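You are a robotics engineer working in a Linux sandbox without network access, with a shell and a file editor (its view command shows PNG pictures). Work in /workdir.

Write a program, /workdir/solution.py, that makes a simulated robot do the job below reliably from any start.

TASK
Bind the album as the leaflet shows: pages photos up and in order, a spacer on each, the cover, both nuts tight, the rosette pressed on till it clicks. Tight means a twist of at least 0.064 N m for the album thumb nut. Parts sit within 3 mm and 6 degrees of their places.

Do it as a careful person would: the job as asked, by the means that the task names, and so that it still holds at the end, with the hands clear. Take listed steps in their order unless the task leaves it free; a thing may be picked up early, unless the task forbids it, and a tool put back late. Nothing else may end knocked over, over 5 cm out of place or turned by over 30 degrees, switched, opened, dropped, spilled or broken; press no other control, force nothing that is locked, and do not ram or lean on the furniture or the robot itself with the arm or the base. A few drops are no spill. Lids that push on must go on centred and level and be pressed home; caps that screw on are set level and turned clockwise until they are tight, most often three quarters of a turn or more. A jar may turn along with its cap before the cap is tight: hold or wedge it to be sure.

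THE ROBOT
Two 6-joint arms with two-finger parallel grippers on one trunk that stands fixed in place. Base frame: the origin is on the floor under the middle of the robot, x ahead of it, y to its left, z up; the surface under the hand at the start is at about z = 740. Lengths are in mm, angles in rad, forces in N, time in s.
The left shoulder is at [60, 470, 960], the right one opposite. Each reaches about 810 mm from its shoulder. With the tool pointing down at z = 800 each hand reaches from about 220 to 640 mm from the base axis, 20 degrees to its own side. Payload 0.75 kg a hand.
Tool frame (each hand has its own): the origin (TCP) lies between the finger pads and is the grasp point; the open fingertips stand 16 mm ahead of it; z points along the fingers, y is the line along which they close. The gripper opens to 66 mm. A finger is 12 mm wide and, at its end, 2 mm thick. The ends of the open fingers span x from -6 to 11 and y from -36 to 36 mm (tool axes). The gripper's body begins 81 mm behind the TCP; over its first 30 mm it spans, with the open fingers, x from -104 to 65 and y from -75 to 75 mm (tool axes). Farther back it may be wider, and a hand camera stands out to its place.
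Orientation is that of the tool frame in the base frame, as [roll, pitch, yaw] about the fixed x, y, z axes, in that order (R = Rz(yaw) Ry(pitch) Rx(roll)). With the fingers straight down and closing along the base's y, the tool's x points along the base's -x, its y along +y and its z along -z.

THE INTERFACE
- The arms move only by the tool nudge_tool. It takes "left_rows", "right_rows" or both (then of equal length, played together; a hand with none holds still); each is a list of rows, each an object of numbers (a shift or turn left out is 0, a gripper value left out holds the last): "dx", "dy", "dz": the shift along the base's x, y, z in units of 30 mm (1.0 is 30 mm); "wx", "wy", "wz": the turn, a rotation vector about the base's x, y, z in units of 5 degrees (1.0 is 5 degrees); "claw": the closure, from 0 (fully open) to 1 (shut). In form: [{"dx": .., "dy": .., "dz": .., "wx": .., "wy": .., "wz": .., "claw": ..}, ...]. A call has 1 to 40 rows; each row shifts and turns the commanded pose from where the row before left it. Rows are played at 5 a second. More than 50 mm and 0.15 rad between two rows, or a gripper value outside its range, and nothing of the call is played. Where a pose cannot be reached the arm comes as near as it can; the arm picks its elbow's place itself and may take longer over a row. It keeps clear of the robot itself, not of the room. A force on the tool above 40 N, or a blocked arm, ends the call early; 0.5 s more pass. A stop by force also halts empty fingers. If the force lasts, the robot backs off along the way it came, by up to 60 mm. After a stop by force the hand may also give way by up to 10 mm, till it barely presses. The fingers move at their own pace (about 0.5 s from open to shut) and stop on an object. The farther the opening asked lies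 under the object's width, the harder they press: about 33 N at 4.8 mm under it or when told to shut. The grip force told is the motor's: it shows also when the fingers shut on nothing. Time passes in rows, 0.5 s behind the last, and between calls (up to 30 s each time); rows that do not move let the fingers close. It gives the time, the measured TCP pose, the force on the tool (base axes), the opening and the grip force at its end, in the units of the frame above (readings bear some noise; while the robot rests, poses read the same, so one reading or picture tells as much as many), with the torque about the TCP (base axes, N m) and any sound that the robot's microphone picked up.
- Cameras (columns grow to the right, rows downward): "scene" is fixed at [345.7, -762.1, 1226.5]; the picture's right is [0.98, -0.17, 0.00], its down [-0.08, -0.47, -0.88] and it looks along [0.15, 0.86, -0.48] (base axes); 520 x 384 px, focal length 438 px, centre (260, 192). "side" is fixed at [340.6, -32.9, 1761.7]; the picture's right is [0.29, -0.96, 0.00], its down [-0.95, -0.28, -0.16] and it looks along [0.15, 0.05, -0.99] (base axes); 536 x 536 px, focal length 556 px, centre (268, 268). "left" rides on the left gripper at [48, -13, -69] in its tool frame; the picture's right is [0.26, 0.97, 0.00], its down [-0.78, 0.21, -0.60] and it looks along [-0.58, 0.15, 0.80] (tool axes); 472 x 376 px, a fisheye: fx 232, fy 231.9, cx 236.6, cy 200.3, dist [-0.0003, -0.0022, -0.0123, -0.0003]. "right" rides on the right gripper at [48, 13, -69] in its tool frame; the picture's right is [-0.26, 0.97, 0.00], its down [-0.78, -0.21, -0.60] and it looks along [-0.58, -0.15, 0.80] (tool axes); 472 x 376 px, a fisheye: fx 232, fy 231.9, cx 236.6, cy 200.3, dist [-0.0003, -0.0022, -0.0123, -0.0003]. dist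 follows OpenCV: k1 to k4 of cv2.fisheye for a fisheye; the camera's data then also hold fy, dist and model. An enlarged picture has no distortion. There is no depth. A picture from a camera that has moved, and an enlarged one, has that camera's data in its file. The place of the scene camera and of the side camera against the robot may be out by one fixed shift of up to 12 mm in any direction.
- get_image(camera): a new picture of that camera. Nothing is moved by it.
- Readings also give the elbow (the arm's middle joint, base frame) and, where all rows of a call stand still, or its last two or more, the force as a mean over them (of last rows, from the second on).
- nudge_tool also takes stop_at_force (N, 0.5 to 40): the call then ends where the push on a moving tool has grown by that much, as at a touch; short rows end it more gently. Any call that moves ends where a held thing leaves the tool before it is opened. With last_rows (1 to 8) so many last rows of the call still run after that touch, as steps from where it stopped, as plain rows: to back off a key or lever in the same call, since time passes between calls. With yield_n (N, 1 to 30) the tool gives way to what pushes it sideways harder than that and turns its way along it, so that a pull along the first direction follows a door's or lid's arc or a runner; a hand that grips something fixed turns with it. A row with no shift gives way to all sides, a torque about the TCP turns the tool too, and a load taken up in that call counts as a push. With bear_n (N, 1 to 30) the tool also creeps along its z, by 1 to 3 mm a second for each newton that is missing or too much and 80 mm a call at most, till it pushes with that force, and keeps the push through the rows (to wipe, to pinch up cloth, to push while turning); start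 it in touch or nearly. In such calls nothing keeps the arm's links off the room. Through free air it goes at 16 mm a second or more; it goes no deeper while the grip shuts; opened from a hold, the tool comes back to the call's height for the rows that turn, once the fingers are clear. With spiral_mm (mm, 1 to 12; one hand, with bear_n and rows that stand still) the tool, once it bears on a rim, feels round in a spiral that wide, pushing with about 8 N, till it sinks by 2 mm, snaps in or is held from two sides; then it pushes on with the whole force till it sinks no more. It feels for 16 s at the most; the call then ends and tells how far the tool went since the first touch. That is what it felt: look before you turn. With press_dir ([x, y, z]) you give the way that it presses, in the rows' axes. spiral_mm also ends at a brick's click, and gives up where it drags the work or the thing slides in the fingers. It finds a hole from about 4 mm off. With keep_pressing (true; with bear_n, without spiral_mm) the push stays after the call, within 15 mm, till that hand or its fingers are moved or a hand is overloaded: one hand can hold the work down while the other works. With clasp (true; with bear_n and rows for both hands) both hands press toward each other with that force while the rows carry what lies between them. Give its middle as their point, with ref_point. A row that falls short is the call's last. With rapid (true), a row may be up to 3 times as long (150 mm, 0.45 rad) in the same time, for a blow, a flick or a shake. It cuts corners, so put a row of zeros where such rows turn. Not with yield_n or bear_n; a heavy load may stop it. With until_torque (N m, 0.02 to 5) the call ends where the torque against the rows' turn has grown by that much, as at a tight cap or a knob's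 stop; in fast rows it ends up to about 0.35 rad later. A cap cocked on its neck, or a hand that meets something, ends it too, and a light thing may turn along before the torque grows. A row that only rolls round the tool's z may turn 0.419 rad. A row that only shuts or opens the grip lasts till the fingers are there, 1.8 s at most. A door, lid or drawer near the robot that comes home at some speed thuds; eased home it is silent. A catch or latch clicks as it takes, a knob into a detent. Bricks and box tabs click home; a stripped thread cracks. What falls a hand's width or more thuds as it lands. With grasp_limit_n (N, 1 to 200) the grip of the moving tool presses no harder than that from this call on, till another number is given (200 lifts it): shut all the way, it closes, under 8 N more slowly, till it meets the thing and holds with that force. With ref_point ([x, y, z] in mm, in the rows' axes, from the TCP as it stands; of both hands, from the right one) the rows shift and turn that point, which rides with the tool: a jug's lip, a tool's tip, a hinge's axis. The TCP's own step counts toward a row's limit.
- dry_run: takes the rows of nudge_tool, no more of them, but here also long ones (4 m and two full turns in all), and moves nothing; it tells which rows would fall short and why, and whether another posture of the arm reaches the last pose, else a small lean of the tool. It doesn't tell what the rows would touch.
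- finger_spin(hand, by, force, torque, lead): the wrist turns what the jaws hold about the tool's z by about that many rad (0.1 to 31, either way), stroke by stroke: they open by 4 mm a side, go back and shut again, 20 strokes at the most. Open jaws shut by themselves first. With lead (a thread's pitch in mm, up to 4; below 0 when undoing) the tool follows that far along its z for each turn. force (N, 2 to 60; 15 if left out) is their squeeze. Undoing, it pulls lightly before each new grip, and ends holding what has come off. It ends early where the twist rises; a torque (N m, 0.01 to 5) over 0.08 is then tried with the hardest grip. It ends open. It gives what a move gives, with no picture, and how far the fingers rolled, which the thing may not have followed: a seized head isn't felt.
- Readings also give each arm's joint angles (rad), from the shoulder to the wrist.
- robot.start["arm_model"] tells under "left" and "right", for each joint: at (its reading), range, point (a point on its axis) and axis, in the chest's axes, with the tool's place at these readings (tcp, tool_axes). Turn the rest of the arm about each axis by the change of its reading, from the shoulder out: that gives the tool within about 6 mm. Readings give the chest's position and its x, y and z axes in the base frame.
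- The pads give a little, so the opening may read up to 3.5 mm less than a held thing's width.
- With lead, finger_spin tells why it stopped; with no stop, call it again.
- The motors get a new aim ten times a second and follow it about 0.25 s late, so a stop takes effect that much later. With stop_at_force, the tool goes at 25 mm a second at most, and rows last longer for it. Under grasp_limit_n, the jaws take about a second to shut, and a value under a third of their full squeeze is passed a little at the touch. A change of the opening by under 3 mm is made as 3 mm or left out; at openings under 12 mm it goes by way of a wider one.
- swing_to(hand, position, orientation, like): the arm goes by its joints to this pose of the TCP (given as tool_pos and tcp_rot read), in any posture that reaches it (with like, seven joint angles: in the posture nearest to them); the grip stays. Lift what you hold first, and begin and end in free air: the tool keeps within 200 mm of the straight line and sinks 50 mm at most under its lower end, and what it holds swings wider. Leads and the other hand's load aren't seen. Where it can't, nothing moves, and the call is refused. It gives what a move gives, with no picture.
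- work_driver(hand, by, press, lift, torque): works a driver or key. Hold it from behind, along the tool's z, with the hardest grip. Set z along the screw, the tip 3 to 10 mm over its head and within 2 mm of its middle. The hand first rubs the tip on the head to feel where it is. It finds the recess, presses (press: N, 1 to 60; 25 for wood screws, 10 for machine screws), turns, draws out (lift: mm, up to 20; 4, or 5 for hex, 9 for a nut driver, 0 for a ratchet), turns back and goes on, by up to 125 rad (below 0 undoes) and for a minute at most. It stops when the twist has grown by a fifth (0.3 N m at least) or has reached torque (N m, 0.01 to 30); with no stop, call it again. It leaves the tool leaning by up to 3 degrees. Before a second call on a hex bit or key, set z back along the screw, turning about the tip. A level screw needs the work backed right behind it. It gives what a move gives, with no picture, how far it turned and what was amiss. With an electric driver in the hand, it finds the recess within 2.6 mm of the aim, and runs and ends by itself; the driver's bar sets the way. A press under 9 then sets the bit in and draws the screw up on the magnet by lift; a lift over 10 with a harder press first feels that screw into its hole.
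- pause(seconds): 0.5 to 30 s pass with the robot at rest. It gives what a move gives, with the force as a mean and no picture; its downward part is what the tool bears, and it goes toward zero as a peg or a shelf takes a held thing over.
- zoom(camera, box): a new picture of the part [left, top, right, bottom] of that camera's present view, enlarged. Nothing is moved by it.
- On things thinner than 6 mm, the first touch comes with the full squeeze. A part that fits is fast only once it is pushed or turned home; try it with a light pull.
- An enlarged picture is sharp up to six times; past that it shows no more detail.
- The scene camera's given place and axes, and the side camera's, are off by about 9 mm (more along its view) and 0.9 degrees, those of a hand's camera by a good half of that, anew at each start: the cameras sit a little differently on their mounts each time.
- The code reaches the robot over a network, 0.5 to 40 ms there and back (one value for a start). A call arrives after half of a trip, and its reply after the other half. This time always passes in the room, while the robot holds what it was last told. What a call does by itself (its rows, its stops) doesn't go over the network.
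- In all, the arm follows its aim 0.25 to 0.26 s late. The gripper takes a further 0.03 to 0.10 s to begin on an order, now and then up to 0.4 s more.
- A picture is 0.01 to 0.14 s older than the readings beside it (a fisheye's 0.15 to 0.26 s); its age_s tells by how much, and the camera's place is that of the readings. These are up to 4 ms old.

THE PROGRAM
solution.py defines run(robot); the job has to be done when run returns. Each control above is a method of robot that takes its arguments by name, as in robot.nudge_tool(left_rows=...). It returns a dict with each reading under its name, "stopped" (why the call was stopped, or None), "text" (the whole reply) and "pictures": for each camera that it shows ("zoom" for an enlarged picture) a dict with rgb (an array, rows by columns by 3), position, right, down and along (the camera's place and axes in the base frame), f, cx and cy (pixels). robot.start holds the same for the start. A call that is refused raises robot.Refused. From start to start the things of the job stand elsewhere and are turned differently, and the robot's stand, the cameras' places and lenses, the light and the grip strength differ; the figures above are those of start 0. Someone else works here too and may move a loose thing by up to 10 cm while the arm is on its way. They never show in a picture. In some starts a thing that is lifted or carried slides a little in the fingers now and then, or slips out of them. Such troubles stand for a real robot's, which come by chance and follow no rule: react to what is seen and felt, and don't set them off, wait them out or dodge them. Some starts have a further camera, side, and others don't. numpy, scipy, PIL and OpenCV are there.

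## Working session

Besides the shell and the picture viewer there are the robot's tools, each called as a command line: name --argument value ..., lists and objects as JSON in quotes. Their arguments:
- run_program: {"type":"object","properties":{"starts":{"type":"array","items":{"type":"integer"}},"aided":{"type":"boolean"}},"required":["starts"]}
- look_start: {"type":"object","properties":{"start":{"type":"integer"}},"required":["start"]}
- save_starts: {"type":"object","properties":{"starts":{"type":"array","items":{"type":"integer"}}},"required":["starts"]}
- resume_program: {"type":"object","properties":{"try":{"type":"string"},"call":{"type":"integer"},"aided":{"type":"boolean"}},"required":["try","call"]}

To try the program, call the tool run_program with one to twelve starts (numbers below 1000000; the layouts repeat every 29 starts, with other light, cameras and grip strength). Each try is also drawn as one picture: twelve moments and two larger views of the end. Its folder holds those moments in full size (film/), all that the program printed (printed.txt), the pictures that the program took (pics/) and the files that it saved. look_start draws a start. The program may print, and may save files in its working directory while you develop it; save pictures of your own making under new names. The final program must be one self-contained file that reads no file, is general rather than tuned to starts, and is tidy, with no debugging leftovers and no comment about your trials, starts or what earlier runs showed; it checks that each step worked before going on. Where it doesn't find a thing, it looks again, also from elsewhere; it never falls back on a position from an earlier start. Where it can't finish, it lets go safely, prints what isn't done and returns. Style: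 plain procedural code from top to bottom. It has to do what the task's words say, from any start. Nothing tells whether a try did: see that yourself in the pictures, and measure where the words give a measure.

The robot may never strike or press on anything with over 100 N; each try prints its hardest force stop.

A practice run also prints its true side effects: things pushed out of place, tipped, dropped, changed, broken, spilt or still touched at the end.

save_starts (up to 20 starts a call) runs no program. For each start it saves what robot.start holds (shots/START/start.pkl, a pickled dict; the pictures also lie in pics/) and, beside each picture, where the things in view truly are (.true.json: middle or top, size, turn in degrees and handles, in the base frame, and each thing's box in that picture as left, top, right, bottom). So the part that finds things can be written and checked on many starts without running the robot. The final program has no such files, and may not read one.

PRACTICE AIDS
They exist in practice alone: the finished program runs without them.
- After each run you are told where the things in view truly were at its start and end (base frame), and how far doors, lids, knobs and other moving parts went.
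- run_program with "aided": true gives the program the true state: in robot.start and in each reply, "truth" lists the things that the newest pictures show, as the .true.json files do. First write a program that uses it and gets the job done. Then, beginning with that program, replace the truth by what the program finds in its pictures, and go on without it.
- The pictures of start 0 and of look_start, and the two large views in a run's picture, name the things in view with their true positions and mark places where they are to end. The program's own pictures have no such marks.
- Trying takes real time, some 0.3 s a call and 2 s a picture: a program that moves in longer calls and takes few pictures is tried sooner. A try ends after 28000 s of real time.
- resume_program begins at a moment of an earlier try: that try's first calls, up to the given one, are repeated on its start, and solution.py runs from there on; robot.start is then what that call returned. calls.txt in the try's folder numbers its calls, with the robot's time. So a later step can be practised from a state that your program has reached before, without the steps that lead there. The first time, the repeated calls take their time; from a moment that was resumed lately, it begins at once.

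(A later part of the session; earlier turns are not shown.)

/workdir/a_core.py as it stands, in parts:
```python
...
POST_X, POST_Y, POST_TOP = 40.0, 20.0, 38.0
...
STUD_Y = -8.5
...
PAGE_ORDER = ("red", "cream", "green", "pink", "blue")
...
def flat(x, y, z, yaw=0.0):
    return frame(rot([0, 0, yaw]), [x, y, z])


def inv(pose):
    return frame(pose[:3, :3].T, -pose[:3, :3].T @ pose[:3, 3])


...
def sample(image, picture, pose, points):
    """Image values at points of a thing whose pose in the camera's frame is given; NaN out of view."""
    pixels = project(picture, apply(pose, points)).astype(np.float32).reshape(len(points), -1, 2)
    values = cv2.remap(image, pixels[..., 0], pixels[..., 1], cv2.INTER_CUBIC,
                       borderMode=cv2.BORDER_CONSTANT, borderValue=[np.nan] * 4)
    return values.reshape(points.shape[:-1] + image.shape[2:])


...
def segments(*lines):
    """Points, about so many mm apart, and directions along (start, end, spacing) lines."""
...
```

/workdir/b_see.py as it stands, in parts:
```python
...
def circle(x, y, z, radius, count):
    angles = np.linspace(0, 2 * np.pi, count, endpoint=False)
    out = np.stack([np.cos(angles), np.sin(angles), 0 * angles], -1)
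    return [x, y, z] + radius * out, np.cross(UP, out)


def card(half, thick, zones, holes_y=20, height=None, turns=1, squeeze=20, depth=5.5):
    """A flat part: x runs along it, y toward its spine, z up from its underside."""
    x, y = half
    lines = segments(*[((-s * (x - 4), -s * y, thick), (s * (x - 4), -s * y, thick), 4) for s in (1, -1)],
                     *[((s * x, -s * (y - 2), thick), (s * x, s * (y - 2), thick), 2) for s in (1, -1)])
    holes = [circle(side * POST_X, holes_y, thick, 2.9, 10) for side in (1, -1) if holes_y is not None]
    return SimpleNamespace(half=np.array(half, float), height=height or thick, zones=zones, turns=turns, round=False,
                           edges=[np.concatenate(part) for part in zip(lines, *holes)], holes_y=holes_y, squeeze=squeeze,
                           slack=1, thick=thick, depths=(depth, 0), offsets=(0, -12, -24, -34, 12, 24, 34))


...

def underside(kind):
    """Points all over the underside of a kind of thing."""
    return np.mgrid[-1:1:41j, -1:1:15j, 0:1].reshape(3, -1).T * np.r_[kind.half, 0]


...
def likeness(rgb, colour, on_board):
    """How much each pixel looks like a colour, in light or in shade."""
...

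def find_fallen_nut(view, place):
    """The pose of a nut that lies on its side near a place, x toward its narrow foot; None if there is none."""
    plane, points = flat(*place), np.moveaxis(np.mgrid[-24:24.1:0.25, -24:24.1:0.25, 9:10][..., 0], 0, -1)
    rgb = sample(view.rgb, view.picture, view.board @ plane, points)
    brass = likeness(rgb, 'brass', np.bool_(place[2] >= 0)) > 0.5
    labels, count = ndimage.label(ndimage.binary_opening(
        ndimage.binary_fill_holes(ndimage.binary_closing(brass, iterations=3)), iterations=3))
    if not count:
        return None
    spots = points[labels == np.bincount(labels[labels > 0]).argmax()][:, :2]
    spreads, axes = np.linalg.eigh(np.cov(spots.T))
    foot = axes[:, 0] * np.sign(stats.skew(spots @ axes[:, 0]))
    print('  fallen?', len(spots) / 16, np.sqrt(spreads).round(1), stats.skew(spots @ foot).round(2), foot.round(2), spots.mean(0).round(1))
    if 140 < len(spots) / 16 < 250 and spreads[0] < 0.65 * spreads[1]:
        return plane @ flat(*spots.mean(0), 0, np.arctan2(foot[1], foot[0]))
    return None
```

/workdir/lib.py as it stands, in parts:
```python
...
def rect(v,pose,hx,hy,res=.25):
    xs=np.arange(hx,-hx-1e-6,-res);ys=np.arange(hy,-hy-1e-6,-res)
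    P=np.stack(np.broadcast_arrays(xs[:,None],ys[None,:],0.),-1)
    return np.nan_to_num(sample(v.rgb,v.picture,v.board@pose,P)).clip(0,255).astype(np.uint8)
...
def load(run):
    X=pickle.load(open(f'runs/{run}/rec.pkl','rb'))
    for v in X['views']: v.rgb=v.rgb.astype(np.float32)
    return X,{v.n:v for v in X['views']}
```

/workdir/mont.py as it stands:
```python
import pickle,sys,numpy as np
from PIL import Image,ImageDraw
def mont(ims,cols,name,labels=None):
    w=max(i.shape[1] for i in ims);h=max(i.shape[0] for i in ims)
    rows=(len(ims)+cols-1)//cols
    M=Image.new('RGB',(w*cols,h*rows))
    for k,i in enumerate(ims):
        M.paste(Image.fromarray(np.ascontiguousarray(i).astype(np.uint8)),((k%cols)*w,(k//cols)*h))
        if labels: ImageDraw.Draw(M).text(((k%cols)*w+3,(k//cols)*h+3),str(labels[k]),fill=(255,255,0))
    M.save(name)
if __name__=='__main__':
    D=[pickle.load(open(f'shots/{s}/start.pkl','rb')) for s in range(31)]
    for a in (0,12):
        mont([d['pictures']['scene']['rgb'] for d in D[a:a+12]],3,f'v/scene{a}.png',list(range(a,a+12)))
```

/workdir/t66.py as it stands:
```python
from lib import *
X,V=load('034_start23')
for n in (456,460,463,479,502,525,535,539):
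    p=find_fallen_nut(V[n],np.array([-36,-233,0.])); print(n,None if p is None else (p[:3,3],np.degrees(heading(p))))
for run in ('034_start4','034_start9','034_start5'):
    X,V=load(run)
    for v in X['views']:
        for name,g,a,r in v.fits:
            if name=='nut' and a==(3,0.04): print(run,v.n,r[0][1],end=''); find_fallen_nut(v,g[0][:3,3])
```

```bash
cd /workdir && ls -la *.py | head -20 && for r in 034_start12 034_start19 034_start23 034_start32 034_start35 034_start37 034_start4 034_start42 034_start45 034_start5 034_start7 034_start9; do echo == $r; grep -E "INJECTED|Stopped|Not done|bound|left the tool|LOOK FOR|Traceback" runs/$r/printed.txt | cut -c1-160 | head -14; done
```

```text
-rw-r--r-- 1 agent agent 28967 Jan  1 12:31 a_core.py
-rw-r--r-- 1 agent agent 22975 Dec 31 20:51 a_core_v1.py
-rw-r--r-- 1 agent agent 27579 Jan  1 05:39 a_core_v4.py
-rw-r--r-- 1 agent agent 27580 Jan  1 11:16 a_core_v5.py
-rw-r--r-- 1 agent agent 12354 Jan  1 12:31 b_see.py
-rw-r--r-- 1 agent agent  8452 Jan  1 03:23 b_see_v3.py
-rw-r--r-- 1 agent agent  9352 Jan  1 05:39 b_see_v4.py
-rw-r--r-- 1 agent agent 10475 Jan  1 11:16 b_see_v5.py
-rw-r--r-- 1 agent agent  1824 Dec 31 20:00 base0.py
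-rw-r--r-- 1 agent agent  7876 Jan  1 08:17 c_plan.py
-rw-r--r-- 1 agent agent  7449 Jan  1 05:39 c_plan_v4.py
-rw-r--r-- 1 agent agent  7876 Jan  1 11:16 c_plan_v5.py
-rw-r--r-- 1 agent agent 28831 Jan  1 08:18 d_work.py
-rw-r--r-- 1 agent agent 11191 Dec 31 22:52 d_work_v1.py
-rw-r--r-- 1 agent agent 15247 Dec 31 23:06 d_work_v2.py
-rw-r--r-- 1 agent agent 23659 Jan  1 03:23 d_work_v3.py
-rw-r--r-- 1 agent agent 25483 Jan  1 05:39 d_work_v4.py
-rw-r--r-- 1 agent agent 28831 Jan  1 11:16 d_work_v5.py
-rw-r--r-- 1 agent agent  3792 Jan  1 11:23 dbg.py
-rw-r--r-- 1 agent agent  1048 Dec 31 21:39 e1.py
== 034_start12
  INJECTED DROP spacer [-126.  -97.   57.]
  LOOK FOR spacer [-126.  -97.   60.]
== 034_start19
  LOOK FOR nut [-30.  44.  43.]
  LOOK FOR nut [-10.  18.  37.]
  LOOK FOR nut [-56.  26.  35.]
   [call 637 nudge_tool] stopped in row 37 (left hand): the held thing left the tool; the commanded pose is now the measured one
  LOOK FOR nut [-97.  37.  73.]
  LOOK FOR nut [-113.   29.   28.]
  LOOK FOR nut [-134.   35.   37.]
  LOOK FOR nut [-130.   31.   36.]
  LOOK FOR nut [-119.   -6.   40.]
  LOOK FOR nut [-139.   43.   37.]
  LOOK FOR nut [-130.   29.   36.]
  LOOK FOR nut [-120.   -6.   44.]
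Stopped: the nut could not be picked up
Not done: nut, nut, rosette
== 034_start23
  INJECTED DROP red page [-12.  46.  66.]
  LOOK FOR red page [-11.  48.  65.]
   [call 76 nudge_tool] stopped in row 2 (left hand): the held thing left the tool; the commanded pose is now the measured one
   [call 83 nudge_tool] stopped in row 2 (left hand): the held thing left the tool; the commanded pose is now the measured one
  INJECTED DROP cream page [-51.  -1.  53.]
  LOOK FOR cream page [-52.  -1.  49.]
  INJECTED DROP spacer [-55.  19.  60.]
  LOOK FOR spacer [-67.  19.  60.]
   [call 378 nudge_tool] stopped in row 19 (right hand): the held thing left the tool; the commanded pose is now the measured one
  LOOK FOR nut [ -34. -223.   56.]
  LOOK FOR nut [ -41. -233.   31.]
  LOOK FOR nut [ -36. -236.   28.]
  LOOK FOR nut [ -36. -234.   28.]
  LOOK FOR nut [ -36. -232.   31.]
== 034_start32
  INJECTED DROP cream page [-80. 154.  63.]
  LOOK FOR cream page [-78. 154.  62.]
  INJECTED DROP spacer [-56.  19.  43.]
  LOOK FOR spacer [-68.  20.  44.]
  LOOK FOR nut [-57. 328.  29.]
Stopped: not found: nut
Not done: nut, rosette
== 034_start35
   [call 86 nudge_tool] stopped in row 16 (left hand): the held thing left the tool; the commanded pose is now the measured one
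  LOOK FOR spacer [-66.   3.  68.]
  LOOK FOR spacer [-81.  21.  57.]
  LOOK FOR spacer [-50.  15.  38.]
  LOOK FOR spacer [-45.  17.  53.]
  LOOK FOR spacer [-61. -14.  64.]
  LOOK FOR spacer [-71. -19.  73.]
  LOOK FOR spacer [-69. -19.  65.]
  LOOK FOR spacer [-66. -16.  66.]
  LOOK FOR spacer [-71. -20.  74.]
  LOOK FOR spacer [-50.   1.  36.]
  LOOK FOR spacer [-58. -14.  70.]
Stopped: the spacer could not be picked up
Not done: spacer, cream page, spacer, green page, spacer, pink page, spacer, blue page, spacer, front cover, nut, nut, rosette
== 034_start37
  INJECTED DROP red page [-45.  13.  65.]
  LOOK FOR red page [-45.  13.  63.]
Stopped: the red page could not be picked up
Not done: red page, spacer, cream page, spacer, green page, spacer, pink page, spacer, blue page, spacer, front cover, nut, nut, rosette
== 034_start4
  INJECTED DROP spacer [-120.  -65.   57.]
  LOOK FOR spacer [-120.  -65.   60.]
  INJECTED DROP rosette [ 116. -352.   23.]
  LOOK FOR rosette [ 119. -352.   28.]
The album is bound.
== 034_start42
== 034_start45
  INJECTED DROP cream page [-79. 154.  32.]
  LOOK FOR cream page [-114.  155.   30.]
   [call 283 nudge_tool] stopped in row 16 (left hand): the held thing left the tool; the commanded pose is now the measured one
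  LOOK FOR blue page [-55. 161.  56.]
== 034_start5
  INJECTED DROP nut [-114.  -15.   61.]
  LOOK FOR nut [-113.  -13.   68.]
  LOOK FOR nut [-85. -32.  27.]
  LOOK FOR nut [-119.   -8.   30.]
The album is bound.
== 034_start7
  LOOK FOR back cover [-89.   8.  60.]
  LOOK FOR back cover [-54.  21.  60.]
  LOOK FOR back cover [-55.  25.  58.]
  LOOK FOR back cover [-54.  25.  60.]
Stopped: the back cover could not be made out
Not done: red page, spacer, cream page, spacer, green page, spacer, pink page, spacer, blue page, spacer, front cover, nut, nut, rosette
== 034_start9
  INJECTED DROP spacer [-57.  16.  60.]
  LOOK FOR spacer [-56.  16.  64.]
   [call 179 nudge_tool] stopped in row 1 (left hand): the held thing left the tool; the commanded pose is now the measured one
  INJECTED DROP spacer [ -99. -256.   62.]
  LOOK FOR spacer [ -98. -255.   63.]
  INJECTED DROP nut [-41.   7.  57.]
  LOOK FOR nut [-40.   8.  63.]
  INJECTED DROP nut [-42.   7.  52.]
  LOOK FOR nut [-40.   8.  58.]
   [call 604 nudge_tool] stopped in row 17 (right hand): the held thing left the tool; the commanded pose is now the measured one
  LOOK FOR nut [-94.  22.  53.]
  LOOK FOR nut [-104.   39.   33.]
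  LOOK FOR nut [-101.   31.   34.]
  LOOK FOR nut [-89.   8.  63.]
```

```bash
cd /workdir && awk '/CHECKPOINT stack_up front cover/{f=1} f' runs/034_start19/printed.txt | cut -c1-210 | head -150
```

```text
CHECKPOINT stack_up front cover call 321 real 1350
  plan nut 7.4 right (39, np.float64(0.0), 0) -37.0 None
  sight nut 1.0 [ 0.9 -1.4  5.2  1.8 -3.6  0. ]
  pick nut [ 0.2 -0.9  0.1 -2.7  0.1 -5.8] [-0.2 -0.2 -0.5 -2.1  4.1 -1.1] 17.3
  locate right 357 0.92 0.1 [-3.6  4.8 -0.2  7.  10.9  1.9]
  hold 1.0 [ 0.3  0.   0.  -0.2  0.1  0. ] 17.3
  post 0.94 [0.6 0.2 0. ] 12
  above [-0.1 -1.5  4.6 -4.1  3.6 -0.7]
  hold 1.0 [ 0.   0.  -0.   0.2 -0.  -0. ] 17.3
  hold 1.0 [-0.5 -0.  -0.   1.1 -0.9  0. ] 17.2
  in [ 0.6  0.5 -1.7  7.2 -3.7 -5.1]
  started [-0.12  1.77 -2.7 ] [545  22 788] -141 2 | [505   1 766] -90 2 |
  nut 1.0 [0.7 0.4] 35.7 [-564.4   -1.3] [545  21 788] -141 0 | [505   1 765] -90 0 |
   shut [ 0. -2. -3.] 16.9  turn 32.0 0.01 880.1 [545  21 788] -174 1 | [505   1 765] -90 1 |
   shut [ 1. -2. -3.] 16.9  turn 32.0 -0.08 887.5 [545  21 788] 154 0 | [505   1 765] -90 0 |
   shut [ 0. -1. -2.] 16.9  turn 33.0 -0.05 894.8 [544  21 788] 123 0 | [505   1 765] -90 0 |
   shut [ 0. -0. -2.] 16.9  turn 33.0 -0.06 902.0 [544  22 788] 93 2 | [504   1 766] -90 2 |
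   shut [-0. -1. -2.] 16.9  turn 32.0 -0.07 909.4 [544  22 788] 63 2 | [504   1 766] -90 2 |
   shut [-1.  0. -2.] 17.0  turn 32.0 -0.02 916.9 [544  22 788] 33 2 | [504   1 766] -90 2 |
   shut [-1.  0. -2.] 17.0  turn 32.0 -0.05 924.2 [544  22 788] 3 2 | [504   1 766] -90 2 |
   shut [-0.  0. -2.] 17.0  turn 32.0 0.04 931.6 [544  23 788] -27 3 | [504   2 766] -90 3 |
  nut 1.0 [-0. -0.] 34.9 [-562.7   -0.9] [544  21 788] -27 0 | [504   1 765] -90 0 |
   shut [ 1. -1. -3.] 17.0  turn 32.0 -0.03 942.7 [543  21 788] -57 1 | [503   1 765] -90 1 |
   shut [ 0. -1. -3.] 17.0  turn 32.0 0.01 950.6 [543  22 788] -87 1 | [503   1 765] -90 1 |
   shut [ 0. -1. -2.] 17.0  turn 32.0 -0.05 958.0 [543  22 788] -117 2 | [503   1 765] -90 2 |
   shut [-0. -0. -3.] 16.9  turn 32.0 -0.03 965.5 [542  22 787] -147 2 | [502   2 766] -90 2 |
   shut [-0. -0. -2.] 16.9  turn 32.0 -0.02 973.0 [542  22 787] -177 2 | [502   1 766] -90 2 |
   shut [-0. -0. -3.] 17.0  turn 32.0 0.04 980.4 [542  22 787] 153 2 | [502   2 766] -90 2 |
   shut [-0.  0. -2.] 17.0  turn 31.0 0.01 987.8 [542  23 788] 124 3 | [502   2 766] -90 3 |
   shut [-1.  1. -2.] 17.0  turn 32.0 -0.02 995.2 [542  24 788] 94 5 | [502   2 768] -90 5 |
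  nut 1.0 [-0.  0.] 34.6 [-560.9   -1.1] [542  21 787] 94 0 | [502   1 765] -90 0 |
   shut [ 1. -1. -2.] 17.0  turn 32.0 -0.07 1004.7 [541  21 787] 63 0 | [501   1 765] -90 0 |
   shut [ 0. -1. -2.] 17.0  turn 33.0 -0.13 1010.6 [541  21 787] 32 0 | [501   1 765] -90 0 |
   shut [ 0. -1. -2.] 16.9  turn 33.0 -0.04 1016.6 [541  21 787] 2 0 | [501   1 765] -90 0 |
   shut [ 0. -1. -3.] 17.0  turn 32.0 -0.03 1022.5 [541  21 787] -28 1 | [501   1 765] -90 1 |
   shut [ 0. -1. -3.] 17.0  turn 32.0 -0.01 1028.9 [540  22 787] -57 1 | [500   1 765] -90 1 |
   shut [-1.  0. -3.] 17.0  turn 32.0 -0.02 1034.6 [541  23 787] -87 2 | [501   2 766] -90 2 |
   shut [-1. -1. -3.] 16.9  turn 32.0 -0.02 1040.5 [540  22 787] -117 2 | [500   1 766] -90 2 |
   shut [ 0. -1. -3.] 16.9  turn 32.0 -0.02 1046.6 [540  22 787] -147 2 | [500   2 766] -90 2 |
  nut 1.0 [0.1 0. ] 34.0 [-559.2   -0.6] [540  21 787] -147 0 | [500   1 765] -90 0 |
   shut [ 1. -1. -2.] 17.0  turn 32.0 -0.07 1056.3 [539  21 786] -178 0 | [499   1 765] -90 0 |
   shut [ 0. -1. -2.] 17.0  turn 32.0 -0.03 1062.2 [539  22 786] 152 1 | [499   1 765] -90 1 |
   shut [ 0. -1. -3.] 17.0  turn 32.0 -0.0 1068.2 [539  22 786] 123 1 | [499   1 765] -90 1 |
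   shut [ 0. -1. -3.] 17.0  turn 32.0 -0.02 1074.0 [539  22 787] 93 2 | [499   1 766] -90 2 |
   shut [-0. -0. -3.] 17.0  turn 32.0 -0.03 1080.0 [538  21 786] 64 1 | [499   1 765] -90 1 |
   shut [-0. -1. -3.] 17.0  turn 32.0 -0.06 1086.1 [538  22 786] 33 1 | [498   1 765] -90 1 |
   shut [-0. -1. -3.] 17.0  turn 32.0 -0.08 1092.2 [538  22 786] 4 1 | [498   1 765] -90 1 |
   shut [-1. -1. -3.] 17.0  turn 32.0 -0.02 1098.1 [538  22 786] -27 1 | [498   1 765] -90 1 |
  nut 1.0 [-0. -0.] 33.4 [-557.5    0.1] [538  21 786] -27 0 | [498   1 765] -90 0 |
   shut [ 1. -1. -3.] 17.2  turn 36.0 -0.11 1107.7 [538  21 786] -61 0 | [498   1 765] -90 0 |
   shut [ 0. -2. -3.] 17.2  turn 35.0 -0.09 1113.8 [537  21 786] -97 0 | [497   1 765] -90 0 |
   shut [ 1. -2. -3.] 17.2  turn 35.0 -0.05 1120.0 [537  21 786] -133 0 | [497   1 765] -90 0 |
   shut [-0. -1. -2.] 17.0  turn 36.0 -0.08 1126.1 [537  21 786] -169 0 | [497   1 765] -90 0 |
   shut [-1. -1. -2.] 17.0  turn 35.0 -0.17 1132.3 [537  21 786] 156 0 | [497   1 765] -90 0 |
   shut [ 0. -2. -2.] 17.0  turn 35.0 -0.05 1138.5 [537  21 786] 122 0 | [497   1 765] -90 0 |
   shut [-1. -1. -2.] 17.2  turn 35.0 -0.05 1144.9 [537  21 785] 88 0 | [497   1 765] -90 0 |
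   shut [-1. -2. -2.] 17.3  turn 36.0 -0.05 1150.9 [537  22 785] 53 1 | [497   1 765] -90 1 |
  nut 1.0 [0. 0.] 32.8 [-556.3    0.2] [537  21 785] 53 0 | [497   1 765] -90 0 |
   shut [ 1. -2. -3.] 17.2  turn 36.0 -0.08 1160.8 [537  21 785] 17 0 | [497   1 765] -90 0 |
   shut [ 0. -1. -2.] 17.0  turn 35.0 -0.04 1167.1 [536  21 785] -20 1 | [496   1 765] -90 1 |
   shut [-0. -1. -3.] 17.0  turn 35.0 -0.12 1173.1 [536  22 785] -55 1 | [496   1 765] -90 1 |
   shut [ 0. -0. -2.] 17.0  turn 35.0 0.03 1179.2 [535  22 785] -87 1 | [495   1 765] -90 1 |
  nut 1.0 [-0.  -0.1] 32.5 [-554.9    1. ] [535  21 785] -87 0 | [495   1 765] -90 0 |
  tight? 4.04 0.77 32.8 -0.037
   shut [-8. 11.  4.] 8.7  nut 0 [0. 0.] 33.0 [-554.8    1. ] [535  20 785] 161 0 | [496   0 765] -90 0 |
  LOOK FOR nut [-30.  44.  43.]
  found nut True 1.0 [-14.6  19.5  34. ] [-0.  0.]
  nut 1.0 [-0.4  0.3] 32.1 [-554.5    1.4] [536  20 785] 165 0 | [496   0 765] -90 0 |
   shut [ 1. -1. -4.] 17.2  turn 39.0 -0.12 1228.5 [535  21 785] 125 0 | [495   1 765] -90 0 |
   shut [ 1. -1. -4.] 17.0  turn 38.0 -0.04 1235.2 [535  20 785] 83 0 | [495   0 765] -90 0 |
   shut [ 1. -1. -4.] 17.0  turn 39.0 -0.04 1241.8 [535  21 785] 46 0 | [495   1 765] -90 0 |
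   shut [ 1. -1. -4.] 17.2  turn 39.0 -0.06 1248.4 [535  21 785] 8 1 | [495   1 765] -90 0 |
   shut [ 1. -0. -4.] 17.2  turn 39.0 -0.09 1255.2 [535  21 784] -32 1 | [495   1 765] -90 0 |
   shut [ 1. -0. -4.] 17.0  turn 38.0 0.02 1261.8 [535  21 784] -71 1 | [495   1 765] -90 0 |
   shut [ 1. -0. -4.] 17.2  turn 38.0 0.02 1268.5 [535  21 784] -105 0 | [495   1 765] -90 0 |
  nut 1.0 [-0.1  0.3] 31.4 [-554.1    1.3] [535  21 784] -105 0 | [495   1 765] -90 0 |
   shut [ 1. -2. -4.] 17.2  turn 39.0 -0.07 1278.5 [535  21 784] -143 0 | [495   1 765] -90 0 |
   shut [ 1. -1. -4.] 17.2  turn 38.0 -0.06 1285.2 [535  21 784] 178 0 | [495   1 765] -90 0 |
   shut [ 1. -1. -4.] 17.0  turn 39.0 -0.04 1292.0 [535  21 784] 139 1 | [495   1 765] -90 1 |
   shut [ 1. -1. -4.] 17.2  turn 39.0 -0.01 1298.8 [535  21 784] 101 0 | [495   1 765] -90 0 |
   shut [ 1. -0. -4.] 17.2  turn 39.0 -0.04 1305.9 [535  21 784] 62 1 | [495   1 765] -90 1 |
   shut [ 1. -1. -4.] 17.0  turn 38.0 -0.05 1312.6 [535  22 784] 22 1 | [495   1 765] -90 1 |
   shut [ 1. -0. -4.] 17.0  turn 39.0 -0.06 1319.3 [535  21 784] -15 1 | [495   1 765] -90 1 |
  nut 1.0 [0.  0.1] 30.7 [-553.9    0.9] [535  21 784] -15 0 | [495   1 765] -90 0 |
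   shut [ 1. -2. -4.] 17.2  turn 39.0 -0.09 1329.7 [535  21 784] -53 0 | [495   1 765] -90 0 |
   shut [ 1. -2. -4.] 17.2  turn 38.0 0.07 1336.3 [535  22 784] -94 1 | [495   1 765] -90 1 |
   shut [ 1. -1. -4.] 17.0  turn 38.0 0.02 1342.9 [534  21 783] -105 0 | [494   1 765] -90 0 |
   shut [ 1. -1. -4.] 17.2  turn 38.0 0.05 1349.6 [534  21 783] -105 0 | [494   1 765] -90 0 |
   shut [ 1. -1. -4.] 17.2  turn 38.0 0.06 1356.3 [534  21 783] -105 0 | [494   1 765] -90 0 |
   shut [ 1. -1. -4.] 17.2  turn 38.0 0.03 1362.8 [534  21 783] -105 0 | [494   1 765] -90 0 |
   shut [ 1. -1. -4.] 17.2  turn 38.0 -0.02 1369.3 [534  21 783] -105 0 | [494   1 765] -90 0 |
  nut 1.0 [-0.3 -0.2] 30.4 [-553.2    1.2] [534  21 783] -104 0 | [494   1 765] -90 0 |
   shut [ 1. -2. -4.] 17.2  turn 38.0 0.06 1379.3 [533  21 783] -105 0 | [493   1 765] -90 0 |
   shut [ 1. -1. -4.] 17.2  turn 38.0 0.01 1386.4 [533  21 783] -105 0 | [493   1 765] -90 0 |
   shut [ 1. -1. -4.] 17.2  turn 39.0 0.02 1393.0 [533  21 784] -105 0 | [493   1 765] -90 0 |
   shut [ 1. -1. -4.] 17.2  turn 38.0 0.06 1399.8 [533  22 783] -105 0 | [493   2 765] -90 0 |
   shut [ 1. -0. -4.] 17.2  turn 38.0 0.05 1406.3 [533  21 783] -104 0 | [493   1 765] -90 0 |
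   shut [ 1. -1. -4.] 17.2  turn 38.0 0.07 1413.0 [533  22 783] -105 0 | [493   2 765] -90 0 |
   shut [ 1. -1. -4.] 17.2  turn 38.0 0.05 1419.5 [532  22 784] -104 0 | [492   2 765] -90 0 |
  nut 1.0 [-0.3 -0. ] 30.6 [-552.     0.8] [532  22 783] -104 0 | [492   2 765] -90 0 |
   shut [ 1. -2. -4.] 17.2  turn 38.0 -0.03 1429.8 [532  22 784] -105 0 | [492   2 765] -90 0 |
   shut [-0. -1. -4.] 17.2  turn 39.0 -0.07 1436.4 [532  22 784] -104 0 | [492   2 765] -90 0 |
   shut [ 1. -1. -4.] 17.2  turn 38.0 0.04 1442.9 [532  22 783] -104 0 | [492   2 765] -90 0 |
   shut [ 1. -1. -4.] 17.2  turn 38.0 0.07 1449.4 [532  22 783] -105 0 | [492   2 765] -90 0 |
   shut [ 1. -1. -4.] 17.2  turn 38.0 0.1 1456.2 [532  22 783] -104 0 | [492   2 765] -90 0 |
   shut [ 1. -1. -4.] 17.2  turn 38.0 0.03 1462.4 [531  22 783] -104 0 | [491   2 765] -90 0 |
   shut [ 1. -1. -4.] 17.2  turn 38.0 0.04 1468.9 [531  22 783] -104 0 | [491   2 765] -90 0 |
  nut 0.98 [0.1 0. ] 30.0 [-550.7    0.6] [531  22 783] -104 0 | [491   2 765] -90 0 |
   shut [ 1. -1. -4.] 17.2  turn 38.0 0.02 1479.1 [531  22 783] -104 0 | [491   2 765] -90 0 |
   shut [ 1. -1. -4.] 17.2  turn 38.0 0.04 1485.3 [531  22 784] -104 0 | [491   2 765] -90 0 |
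   shut [ 1. -1. -4.] 17.2  turn 38.0 0.0 1491.9 [531  22 783] -104 0 | [491   2 765] -90 0 |
   shut [ 1. -1. -4.] 17.2  turn 38.0 0.03 1498.4 [531  22 783] -104 0 | [491   2 765] -90 0 |
  nut 1.0 [-0.1 -0. ] 30.5 [-550.1    0.8] [530  23 783] -104 0 | [491   2 765] -90 0 |
  tight? 4.14 0.0 30.5 0.028
   shut [ 1. -1. -4.] 17.2  turn 38.0 0.02 1508.6 [530  23 783] -104 0 | [490   2 765] -90 0 |
   shut [ 1. -1. -4.] 17.2  turn 38.0 0.03 1516.0 [530  23 783] -104 0 | [490   2 765] -90 0 |
   shut [ 1. -1. -4.] 17.2  turn 38.0 0.13 1522.6 [530  23 783] -104 0 | [490   3 765] -90 0 |
   shut [ 1. -1. -4.] 17.2  turn 38.0 0.05 1529.2 [530  23 783] -104 0 | [490   3 765] -90 0 |
  nut 1.0 [ 0. -0.] 30.3 [-549.3    1. ] [530  23 783] -104 0 | [490   3 765] -90 0 |
  tight? 4.57 0.14 30.3 0.036
   shut [ 7. -5.  0.] 9.4  locate right 322 0.96 0.09 [-3.8  2.3  0.7  7.7  6.9  3.2]
  nut 0.64 [-5.6 -1.7] 35.4 [-550.3    0.5] [506  25 786] -100 4 | [464   6 769] -92 4 |
  LOOK FOR nut [-10.  18.  37.]
  found nut False 1.0 [-55.3  32.2   2.2] [-0.  0.]
  plan nut 19.8 left (36, np.float64(0.0), 0) -90.0 None
  locate left 261 0.93 0.08 [ -1.5  -5.1   2.2 -15.    2.4   0.6]
  sight nut 0.42 [-2.4 -1.9  0.   3.3 -4.1 -0. ]
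  sight nut 0.28 [ -0.7 -19.2   6.   -7.8  -3.4   0. ]
  sight nut 0.25 [ -1.1 -19.6   0.9  -4.2  -5.2   0. ]
  sight nut 0.25 [ -1.6 -20.1  -4.3  -1.3  -5.2   0. ]
  LOOK FOR nut [-56.  26.  35.]
  found nut True 1.0 [-56.1  18.2  23.1] [-0.  4.]
  plan nut 37.5 left (18, np.float64(-2.97), 0) -90.0 (array([-125.,   72.,    0.]), np.float64(0.0))
  sight nut 1.0 [ 0.1  1.1  0.7  8.5 10.   0. ]
  pick nut [ -1.   -1.5   1.3 -12.5  -4.7   0.6] [ -0.9  -1.2   1.4 -11.4  -4.6  -0.6] 17.2
   [call 637 nudge_tool] stopped in row 37 (left hand): the held thing left the tool; the commanded pose is now the measured one
  LOOK FOR nut [-97.  37.  73.]
  found nut True 0.98 [-115.5   30.5   36.4] [-0.  5.]
  plan nut 4.7 left (36, np.float64(0.0), 0) -23.0 None
  sight nut 1.0 [ -1.8   2.8   3.7 -12.7  -5.7   0. ]
  pick nut [-14.4   8.1 -29.4   6.8  38.9  17. ] [-14.4   7.2 -29.3  16.8  30.9   1.9] 29.0
  plan nut 11.2 left (36, np.float64(0.0), 0) -30.0 None
  sight nut 0.3 [-1.7  2.3  1.7 -4.4 -2.6  0. ]
  LOOK FOR nut [-113.   29.   28.]
  found nut True 1.0 [-136.6   36.5   23.4] [-0.  3.]
  plan nut 4.7 left (36, np.float64(0.0), 0) -23.0 None
  sight nut 0.32 [11.3 -1.6  6.4  2.  -0.8  0. ]
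  sight nut 0.32 [10.8 -5.8  1.2 -7.4 -4.  -0. ]
  sight nut 0.32 [11.  -6.5 -3.6 -6.6 -3.9  0. ]
  sight nut 0.3 [-0.1  0.3 -1.1  2.2  0.3 -0. ]
```

```bash
cd /workdir && cat t45.py; python3 - <<'E'
import json,glob
T={}
for s in range(29):
    for f in glob.glob(f'shots/{s}/pics/*.true.json'):
        for t in json.load(open(f))['things']: T.setdefault(t['name'],set()).add((s,tuple(t['centre']),tuple(t.get('size',()))))
for n,v in T.items(): print(n,len(v),sorted(v)[:3])
E
```

```text
from lib import *
run,a,b=sys.argv[1],int(sys.argv[2]),int(sys.argv[3])
X=pickle.load(open(f'runs/{run}/rec.pkl','rb'))
hand=sys.argv[4]; keys=sys.argv[5].split(',')
for n in range(a,min(b,len(X['rec']))+1):
    k,kw,r=X['rec'][n-1]
    if 'clock' not in r: print(n,k); continue
    T=[t for t in r.get('truth',[]) if any(x in t['name'] for x in keys)]
    print(n,k[:5],len(kw.get(hand+'_rows',[])),r['clock'],np.array(r[hand+'_tool_pos']),np.array(r[hand+'_force']),r[hand+'_opening'],' | '.join('%s %s %s %s %s'%(t['name'][-6:],np.array(t['centre'],int),int(t['yaw']),t['tilt'],np.array(t['foot_top_z'],int)) for t in T))
red album page 29 [(0, (635.0, 295.0, 755.0), (56.0, 120.0, 5.0)), (1, (635.0, 295.0, 755.0), (56.0, 120.0, 5.0)), (2, (635.0, 245.0, 755.0), (56.0, 120.0, 5.0))]
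spacer strip 145 [(0, (480.0, -292.0, 754.0), (16.0, 120.0, 3.0)), (0, (480.0, -244.0, 754.0), (16.0, 120.0, 3.0)), (0, (480.0, -196.0, 754.0), (16.0, 120.0, 3.0))]
cream album page 29 [(0, (480.0, 205.0, 755.0), (56.0, 120.0, 5.0)), (1, (480.0, 205.0, 755.0), (56.0, 120.0, 5.0)), (2, (480.0, 155.0, 755.0), (56.0, 120.0, 5.0))]
green album page 29 [(0, (480.0, 385.0, 755.0), (56.0, 120.0, 5.0)), (1, (480.0, 385.0, 755.0), (56.0, 120.0, 5.0)), (2, (480.0, 335.0, 755.0), (56.0, 120.0, 5.0))]
pink album page 29 [(0, (635.0, 205.0, 755.0), (56.0, 120.0, 5.0)), (1, (635.0, 205.0, 755.0), (56.0, 120.0, 5.0)), (2, (635.0, 155.0, 755.0), (56.0, 120.0, 5.0))]
blue album page 29 [(0, (480.0, 295.0, 755.0), (56.0, 120.0, 5.0)), (1, (480.0, 295.0, 755.0), (56.0, 120.0, 5.0)), (2, (480.0, 245.0, 755.0), (56.0, 120.0, 5.0))]
album front cover 29 [(0, (635.0, -105.0, 757.0), (58.0, 122.0, 8.0)), (1, (635.0, -105.0, 757.0), (58.0, 122.0, 8.0)), (2, (635.0, -155.0, 757.0), (58.0, 122.0, 8.0))]
album thumb nut 58 [(0, (374.0, -260.0, 746.0), (18.0, 18.0, 12.0)), (0, (501.0, -356.0, 746.0), (18.0, 18.0, 12.0)), (1, (428.0, -348.0, 746.0), (18.0, 18.0, 12.0))]
red rosette 29 [(0, (633.0, -242.0, 752.0), (30.0, 30.0, 12.0)), (1, (690.0, -222.0, 752.0), (30.0, 30.0, 12.0)), (2, (687.0, -302.0, 752.0), (30.0, 30.0, 12.0))]
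album back cover 29 [(0, (505.0, 50.0, 765.0), (58.0, 122.0, 38.0)), (1, (505.0, 50.0, 765.0), (58.0, 122.0, 38.0)), (2, (505.0, 0.0, 765.0), (58.0, 122.0, 38.0))]
brown project board 29 [(0, (560.0, 50.0, 746.0), (760.0, 320.0, 13.0)), (1, (560.0, 50.0, 746.0), (760.0, 320.0, 13.0)), (2, (560.0, 0.0, 746.0), (760.0, 320.0, 13.0))]
```

```bash
cd /workdir && cat t60.py; python3 t60.py 2>&1 | head -60; python3 - <<'E'
import json,glob
f=sorted(glob.glob('shots/0/pics/*.true.json'))
for x in f: print(x,[k for k in json.load(open(x))], [t['name'] for t in json.load(open(x))['things']][:30])
E
```

```text
from lib import *
exec(open('d_work.py').read())
S=pickle.load(open('runs/034_start4/states.pkl','rb'));d=pickle.loads(S[min(S)])
vars(world).update(d)
def allruns(arm,post,lean):
    runs,run=[],[]
    for y in np.arange(141,-142,-3):
        ok=strain(arm,round_grasp(post,np.radians(y),lean))<4.6
        if ok: run.append(y)
        elif run: runs.append(run);run=[]
    if run: runs.append(run)
    return [(int(r[0]),int(r[-1])) for r in runs]
for B in ((505,50),(505,0),(505,100),(505,-50),(555,0)):
    for arm in world.arms.values():
        arm.calib=np.r_[-B[0]-55,-B[1],-746,np.zeros(9),1,0,14.5]
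    world.album=flat(-55,0,0)
    for side in (1,-1):
        for arm in world.arms.values():
            print(B,side,arm.name,{l:allruns(arm,post_place(side),l) for l in (18,25,31,36,39,42)})
print(arm.limits)
(505, 50) 1 right {18: [], 25: [], 31: [], 36: [], 39: [], 42: [(57, 54), (42, 33)]}
(505, 50) 1 left {18: [(21, -30), (-48, -96)], 25: [(24, -30), (-48, -102)], 31: [(27, -33), (-45, -105)], 36: [(27, -33), (-45, -105)], 39: [(27, -36), (-45, -105)], 42: [(27, -36), (-42, -105)]}
(505, 50) -1 right {18: [], 25: [(78, 63), (45, 27)], 31: [(90, 60), (45, 15)], 36: [(96, 60), (48, 9)], 39: [(99, 57), (48, 6)], 42: [(99, 57), (48, 6)]}
(505, 50) -1 left {18: [(69, -36), (-54, -141)], 25: [(60, -39), (-51, -141)], 31: [(54, -39), (-51, -141)], 36: [(51, -42), (-48, -138)], 39: [(48, -42), (-51, -135)], 42: [(45, -36), (-54, -135)]}
(505, 0) 1 right {18: [], 25: [], 31: [(69, 54), (36, 18)], 36: [(78, 51), (39, 9)], 39: [(81, 51), (39, 6)], 42: [(84, 51), (39, 6)]}
(505, 0) 1 left {18: [(-27, -33)], 25: [(-3, -33), (-51, -81)], 31: [(6, -36), (-51, -90)], 36: [(9, -36), (-48, -93)], 39: [(9, -39), (-48, -93)], 42: [(9, -39), (-48, -96)]}
(505, 0) -1 right {18: [(102, 60), (42, -3)], 25: [(108, 60), (42, -9)], 31: [(111, 57), (45, -12)], 36: [(114, 57), (45, -12)], 39: [(114, 54), (45, -15)], 42: [(114, 54), (48, -15)]}
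(505, 0) -1 left {18: [(33, -39), (-57, -126)], 25: [(33, -39), (-57, -126)], 31: [(30, -42), (-54, -126)], 36: [(30, -42), (-51, -126)], 39: [(30, -45), (-51, -123)], 42: [(27, -45), (-54, -123)]}
(505, 100) 1 right {18: [], 25: [], 31: [], 36: [], 39: [], 42: []}
(505, 100) 1 left {18: [(51, -27), (-45, -120)], 25: [(48, -27), (-42, -120)], 31: [(48, -30), (-42, -117)], 36: [(45, -30), (-39, -117)], 39: [(45, -33), (-39, -114)], 42: [(42, -30), (-42, -114)]}
(505, 100) -1 right {18: [], 25: [], 31: [], 36: [(48, 45)], 39: [(72, 63), (48, 36)], 42: [(78, 60), (51, 33)]}
(505, 100) -1 left {18: [(126, -33), (-48, -141)], 25: [(90, -33), (-48, -141)], 31: [(78, -36), (-45, -141)], 36: [(72, -39), (-48, -141)], 39: [(69, -33), (-51, -141)], 42: [(66, -36), (-48, -141)]}
(505, -50) 1 right {18: [(69, 51), (33, 12)], 25: [(87, 51), (33, -3)], 31: [(93, 48), (36, -9)], 36: [(96, 48), (36, -12)], 39: [(96, 48), (36, -12)], 42: [(96, 45), (39, -15)]}
(505, -50) 1 left {18: [], 25: [], 31: [(-27, -39), (-54, -63)], 36: [(-15, -39), (-54, -75)], 39: [(-12, -39), (-51, -78)], 42: [(-9, -42), (-51, -81)]}
(505, -50) -1 right {18: [(132, 57), (39, -39)], 25: [(129, 54), (39, -36)], 31: [(129, 54), (42, -36)], 36: [(126, 51), (42, -33)], 39: [(126, 51), (45, -33)], 42: [(126, 54), (42, -33)]}
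(505, -50) -1 left {18: [(-6, -42), (-60, -93)], 25: [(3, -42), (-60, -105)], 31: [(9, -45), (-57, -108)], 36: [(9, -45), (-57, -111)], 39: [(9, -45), (-57, -111)], 42: [(9, -48), (-54, -111)]}
(555, 0) 1 right {18: [], 25: [], 31: [], 36: [], 39: [], 42: [(54, 48), (36, 27)]}
(555, 0) 1 left {18: [], 25: [], 31: [(-24, -33), (-48, -51)], 36: [(-12, -33), (-48, -66)], 39: [(-9, -33), (-45, -69)], 42: [(-6, -36), (-45, -72)]}
(555, 0) -1 right {18: [], 25: [(78, 57), (39, 12)], 31: [(90, 54), (39, 3)], 36: [(93, 54), (42, 0)], 39: [(96, 51), (42, -3)], 42: [(96, 51), (42, -3)]}
(555, 0) -1 left {18: [(3, -36), (-54, -90)], 25: [(12, -36), (-54, -99)], 31: [(15, -39), (-51, -105)], 36: [(18, -39), (-51, -105)], 39: [(18, -39), (-48, -105)], 42: [(18, -42), (-48, -105)]}
[[-3.05  3.05]
 [-1.82  1.22]
 [ 0.03  3.11]
 [-3.05  3.05]
 [-1.83  2.2 ]
 [-3.05  3.05]]
shots/0/pics/000_left.true.json ['time_s', 'things'] ['red album page', 'spacer strip', 'cream album page', 'spacer strip', 'green album page', 'spacer strip', 'pink album page', 'spacer strip', 'blue album page', 'spacer strip', 'album front cover', 'album thumb nut', 'album thumb nut', 'red rosette', 'album back cover', 'brown project board']
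shots/0/pics/000_right.true.json ['time_s', 'things'] ['red album page', 'spacer strip', 'cream album page', 'spacer strip', 'green album page', 'spacer strip', 'pink album page', 'spacer strip', 'blue album page', 'spacer strip', 'album front cover', 'album thumb nut', 'album thumb nut', 'red rosette', 'album back cover', 'brown project board']
shots/0/pics/000_scene.true.json ['time_s', 'things'] ['red album page', 'spacer strip', 'cream album page', 'spacer strip', 'green album page', 'spacer strip', 'pink album page', 'spacer strip', 'blue album page', 'spacer strip', 'album front cover', 'album thumb nut', 'album thumb nut', 'red rosette', 'album back cover', 'brown project board']
shots/0/pics/000_side.true.json ['time_s', 'things'] ['red album page', 'spacer strip', 'cream album page', 'spacer strip', 'green album page', 'spacer strip', 'pink album page', 'spacer strip', 'blue album page', 'spacer strip', 'album front cover', 'album thumb nut', 'album thumb nut', 'red rosette', 'album back cover', 'brown project board']
```

View /workdir/start0/pics/000_side.png

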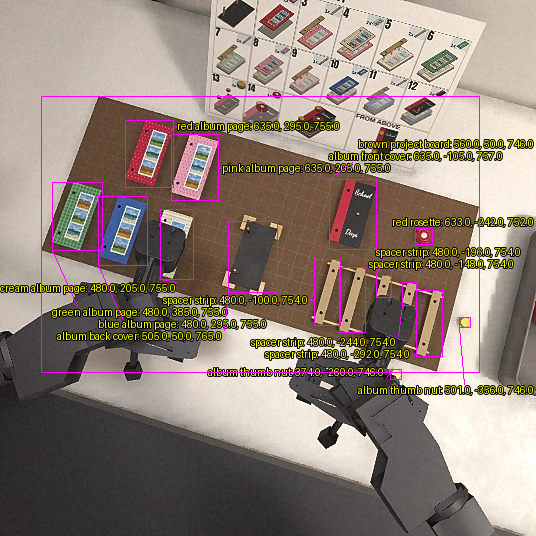

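```bash
cd /workdir && python3 - <<'E'
import re
s=open('b_see.py').read()
old=s[s.index('def card('):s.index('def underside(')]
new='''def card(half, thick, zones, bumps=(), holes_y=20, turns=1, squeeze=20, depth=5.5):
    """A flat part: x runs along it, y toward its spine, z up from its underside. Bumps are (middle, half sizes, top)."""
    x, y = half
    lines = segments(*[((-s * (x - 4), -s * y, thick), (s * (x - 4), -s * y, thick), 4) for s in (1, -1)],
                     *[((s * x, -s * (y - 2), thick), (s * x, s * (y - 2), thick), 2) for s in (1, -1)])
    holes = [circle(side * POST_X, holes_y, thick, 2.9, 10) for side in (1, -1) if holes_y is not None]
    return SimpleNamespace(half=np.array(half, float), thick=thick, blocks=[((0, 0), half, thick), *bumps], round=False,
                           zones=zones, edges=[np.concatenate(part) for part in zip(lines, *holes)], slack=1,
                           holes_y=holes_y, turns=turns, squeeze=squeeze, depths=(depth, 0),
                           offsets=(0, -12, -24, -34, 12, 24, 34))


def disc(radius, height, colour, slack, depth, *rims):
    """A round part, with rims as (radius, height)."""
    half = np.array([radius, radius], float)
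    return SimpleNamespace(half=half, thick=rims[0][1], blocks=[((0, 0), half, height)], round=True,
                           zones=[(colour, (radius, -radius, radius), None)], slack=slack,
                           edges=[np.concatenate(part) for part in zip(*(circle(0, 0, z, r, 40) for r, z in rims))],
                           holes_y=None, turns=48, squeeze=15, depths=(depth,), offsets=(0, -0.33 * radius, -0.6 * radius))


def page(colour):
    return card((60, 28), 2, [(colour, (60, -28, 28), (46, -21.5, 7))], [((0, -7.25), (46, 14.25), 5)])


KINDS = {colour + ' page': page(colour) for colour in PAGE_ORDER} | {
    'spacer': card((60, 8), 3, [('tan', (60, -8, 8), None)], holes_y=0, turns=2, squeeze=28, depth=3),
    'front cover': card((61, 29), 3, [('red', (61, 10.5, 29), None), ('grey', (61, -29, 10.5), None)],
                        [((0, STUD_Y), (2.5, 2.5), 8)], squeeze=26),
    'back cover': card((61, 29), 3, [('grey', (61, -29, 29), None)],
                       [((side * POST_X, POST_Y), (2.5, 2.5), POST_TOP) for side in (1, -1)], holes_y=None),
    'nut': disc(9, 11.5, 'brass', 1, -2.5, (8.3, 11.5)),
    'rosette': disc(15, 12, 'red', 1.8, -1.5, (14.7, 6), (5.3, 10.5))}
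FALLEN_NUT = SimpleNamespace(half=np.array([6.0, 9.0]), thick=18, blocks=[((0, 0), (6, 9), 18)], round=False,
                             holes_y=None, turns=1, squeeze=15, depths=(-2,), offsets=(0,))


'''
s=s.replace(old,new)
old=s[s.index('def find_fallen_nut('):]
new='''def find_fallen_nut(view, place):
    """The pose of a nut that lies on its side near a place, x toward its narrow foot; None if there is none."""
    plane, points = flat(*place), np.moveaxis(np.mgrid[-24:24.1:0.25, -24:24.1:0.25, 9:10][..., 0], 0, -1)
    rgb = sample(view.rgb, view.picture, view.board @ plane, points)
    brass = (likeness(rgb, 'brass', np.bool_(place[2] >= 0)) > 0.5) | (rgb[..., 1] + 8 > 1.9 * (rgb[..., 2] + 8))
    labels, count = ndimage.label(ndimage.binary_opening(
        ndimage.binary_fill_holes(ndimage.binary_closing(brass, iterations=2)), iterations=6))
    if not count:
        return None
    spots = points[labels == np.bincount(labels[labels > 0]).argmax()][:, :2]
    spreads, axes = np.linalg.eigh(np.cov(spots.T))
    foot = axes[:, 0] * np.sign(stats.skew(spots @ axes[:, 0]))
    print('  fallen?', len(spots) / 16, np.sqrt(spreads).round(1), stats.skew(spots @ foot).round(2), foot.round(2), spots.mean(0).round(1))
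    if 140 < len(spots) / 16 < 250 and spreads[0] < 0.65 * spreads[1]:
        return plane @ flat(*spots.mean(0), 0, np.arctan2(foot[1], foot[0]))
    return None
'''
s=s.replace(old,new)
open('b_see.py','w').write(s)
E
python3 t66.py; cat > t67.py <<'E'
from lib import *
X,V=load('034_start23')
ims=[]
for n in (456,460,463,479,502,535):
    v=V[n]
    I=rect(v,flat(-39,-233,9),16,16,.125).astype(np.float32)
    rgb=I
    brass = (likeness(rgb, 'brass', np.True_) > 0.5) | (rgb[..., 1] + 8 > 1.9 * (rgb[..., 2] + 8))
    m=ndimage.binary_opening(ndimage.binary_fill_holes(ndimage.binary_closing(brass, iterations=4)), iterations=12)
    ims+= [I.astype(np.uint8), np.repeat((m*155+brass*100).astype(np.uint8)[...,None],3,2)]
    print(n,inv(v.board)[:3,3]-[-39,-233,9])
mont(ims,6,'v/b.png',list('abcdefghijkl'))
E
python3 t67.py
```

```text
  fallen? 210.4375 [3.5 4.8] 0.1 [1.   0.01] [-4.9 -0.1]
456 (array([ -40.9 , -233.09,    0.  ]), np.float64(0.6323452819135464))
  fallen? 201.8125 [3.5 4.7] 0.1 [ 1.   -0.02] [-4.9  0. ]
460 (array([ -40.9, -233. ,    0. ]), np.float64(-1.0319727670621266))
  fallen? 203.75 [3.5 4.7] 0.09 [ 1. -0.] [-4.9  0.2]
463 (array([ -40.94, -232.8 ,    0.  ]), np.float64(-0.1682929643012383))
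  fallen? 208.5 [3.5 4.8] 0.1 [1. 0.] [-4.9 -0.1]
479 (array([ -40.92, -233.08,    0.  ]), np.float64(0.21868362839584923))
  fallen? 211.625 [3.5 4.8] 0.1 [1.   0.01] [-4.9 -0. ]
502 (array([ -40.9 , -233.03,    0.  ]), np.float64(0.4696791359138203))
  fallen? 208.875 [3.5 4.8] 0.1 [ 1.   -0.02] [-4.9  0. ]
525 (array([ -40.87, -232.97,    0.  ]), np.float64(-1.1999031838871745))
  fallen? 209.875 [3.6 4.8] 0.1 [ 1.   -0.02] [-4.9 -0.1]
535 (array([ -40.89, -233.09,    0.  ]), np.float64(-1.2123989255340188))
  fallen? 202.375 [3.5 4.7] 0.12 [1.   0.04] [-5.  -0.1]
539 (array([ -40.98, -233.06,    0.  ]), np.float64(2.450494054655987))
034_start4 376 0.975  fallen? 237.1875 [4.3 4.4] 0.01 [-1.  -0.1] [ 1.  -0.8]
034_start4 388 0.95  fallen? 267.25 [4.5 4.7] 0.01 [ 0.82 -0.57] [0.3 1.7]
034_start4 530 0.9  fallen? 253.125 [4.4 4.5] 0.01 [ 0.54 -0.84] [-0.1  0.2]
034_start9 415 1.0  fallen? 270.5625 [4.5 4.7] 0.0 [0.75 0.66] [-0.3  0.6]
034_start9 431 1.0  fallen? 237.5 [4.1 4.6] 0.04 [0.99 0.13] [-0.  -0.1]
034_start9 447 1.0  fallen? 238.75 [4.2 4.6] 0.07 [ 1.   -0.01] [ 0.1 -0.2]
034_start9 593 1.0  fallen? 270.8125 [4.6 4.7] 0.0 [ 0.71 -0.7 ] [ 0.4 -0.1]
034_start9 617 0.475  fallen? 253.75 [4.  6.1] 0.42 [-0.2   0.98] [  4.9 -17.6]
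034_start9 627 1.0  fallen? 299.0625 [4.8 5. ] 0.01 [0.54 0.84] [-1.2  3.2]
034_start9 644 0.45  fallen? 42.5 [1.6 2.1] 0.1 [ 0.74 -0.67] [  6.6 -20.2]
034_start9 655 0.775  fallen? 276.6875 [4.3 5.4] 0.01 [-1.    0.08] [-0.1  0.1]
034_start9 662 0.825  fallen? 278.125 [4.3 5.4] 0.0 [ 1.   -0.07] [-0.   0.5]
034_start9 671 0.6  fallen? 207.4375 [3.  5.7] 0.01 [-0.45  0.89] [-10.4   6.1]
034_start9 678 0.7  fallen? 177.625 [3.1 4.7] 0.01 [-0.47  0.88] [2.8 0.3]
034_start9 685 0.7  fallen? 180.625 [3.1 4.7] 0.0 [ 0.46 -0.89] [2.6 0.2]
034_start9 695 0.6  fallen? 240.0625 [3.4 6.1] 0.11 [-0.37  0.93] [0.4 0.2]
034_start9 702 0.65  fallen? 214.6875 [3.5 4.9] 0.06 [-0.46  0.89] [-0.8 -0.5]
034_start9 713 0.625  fallen? 175.0 [3.  4.6] 0.05 [-0.42  0.91] [-1.9 -0.8]
034_start9 721 0.625  fallen? 238.125 [3.4 6.1] 0.13 [-0.39  0.92] [0.6 0.4]
034_start5 301 1.0  fallen? 272.25 [4.5 4.8] 0.0 [0.92 0.39] [ 0.3 -0. ]
034_start5 537 1.0  fallen? 73.8125 [1.6 3.9] 0.21 [ 0.74 -0.68] [ 5.2 -3.5]
034_start5 590 0.4034_start5 600 0.625  fallen? 359.125 [4.9 5.9] 0.1 [-1.   -0.06] [ 15.1 -12.7]
034_start5 609 1.0  fallen? 215.125 [4.1 4.2] 0.02 [-0.94  0.34] [-0.4  0.5]
456 [-18.31 -10.6  124.31]
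460 [-18.25 -10.85 182.53]
463 [-18.   -10.4  233.66]
479 [-16.18 -13.98 122.73]
502 [-16.94 -13.57 122.13]
535 [-19.05  -9.65 122.98]
```

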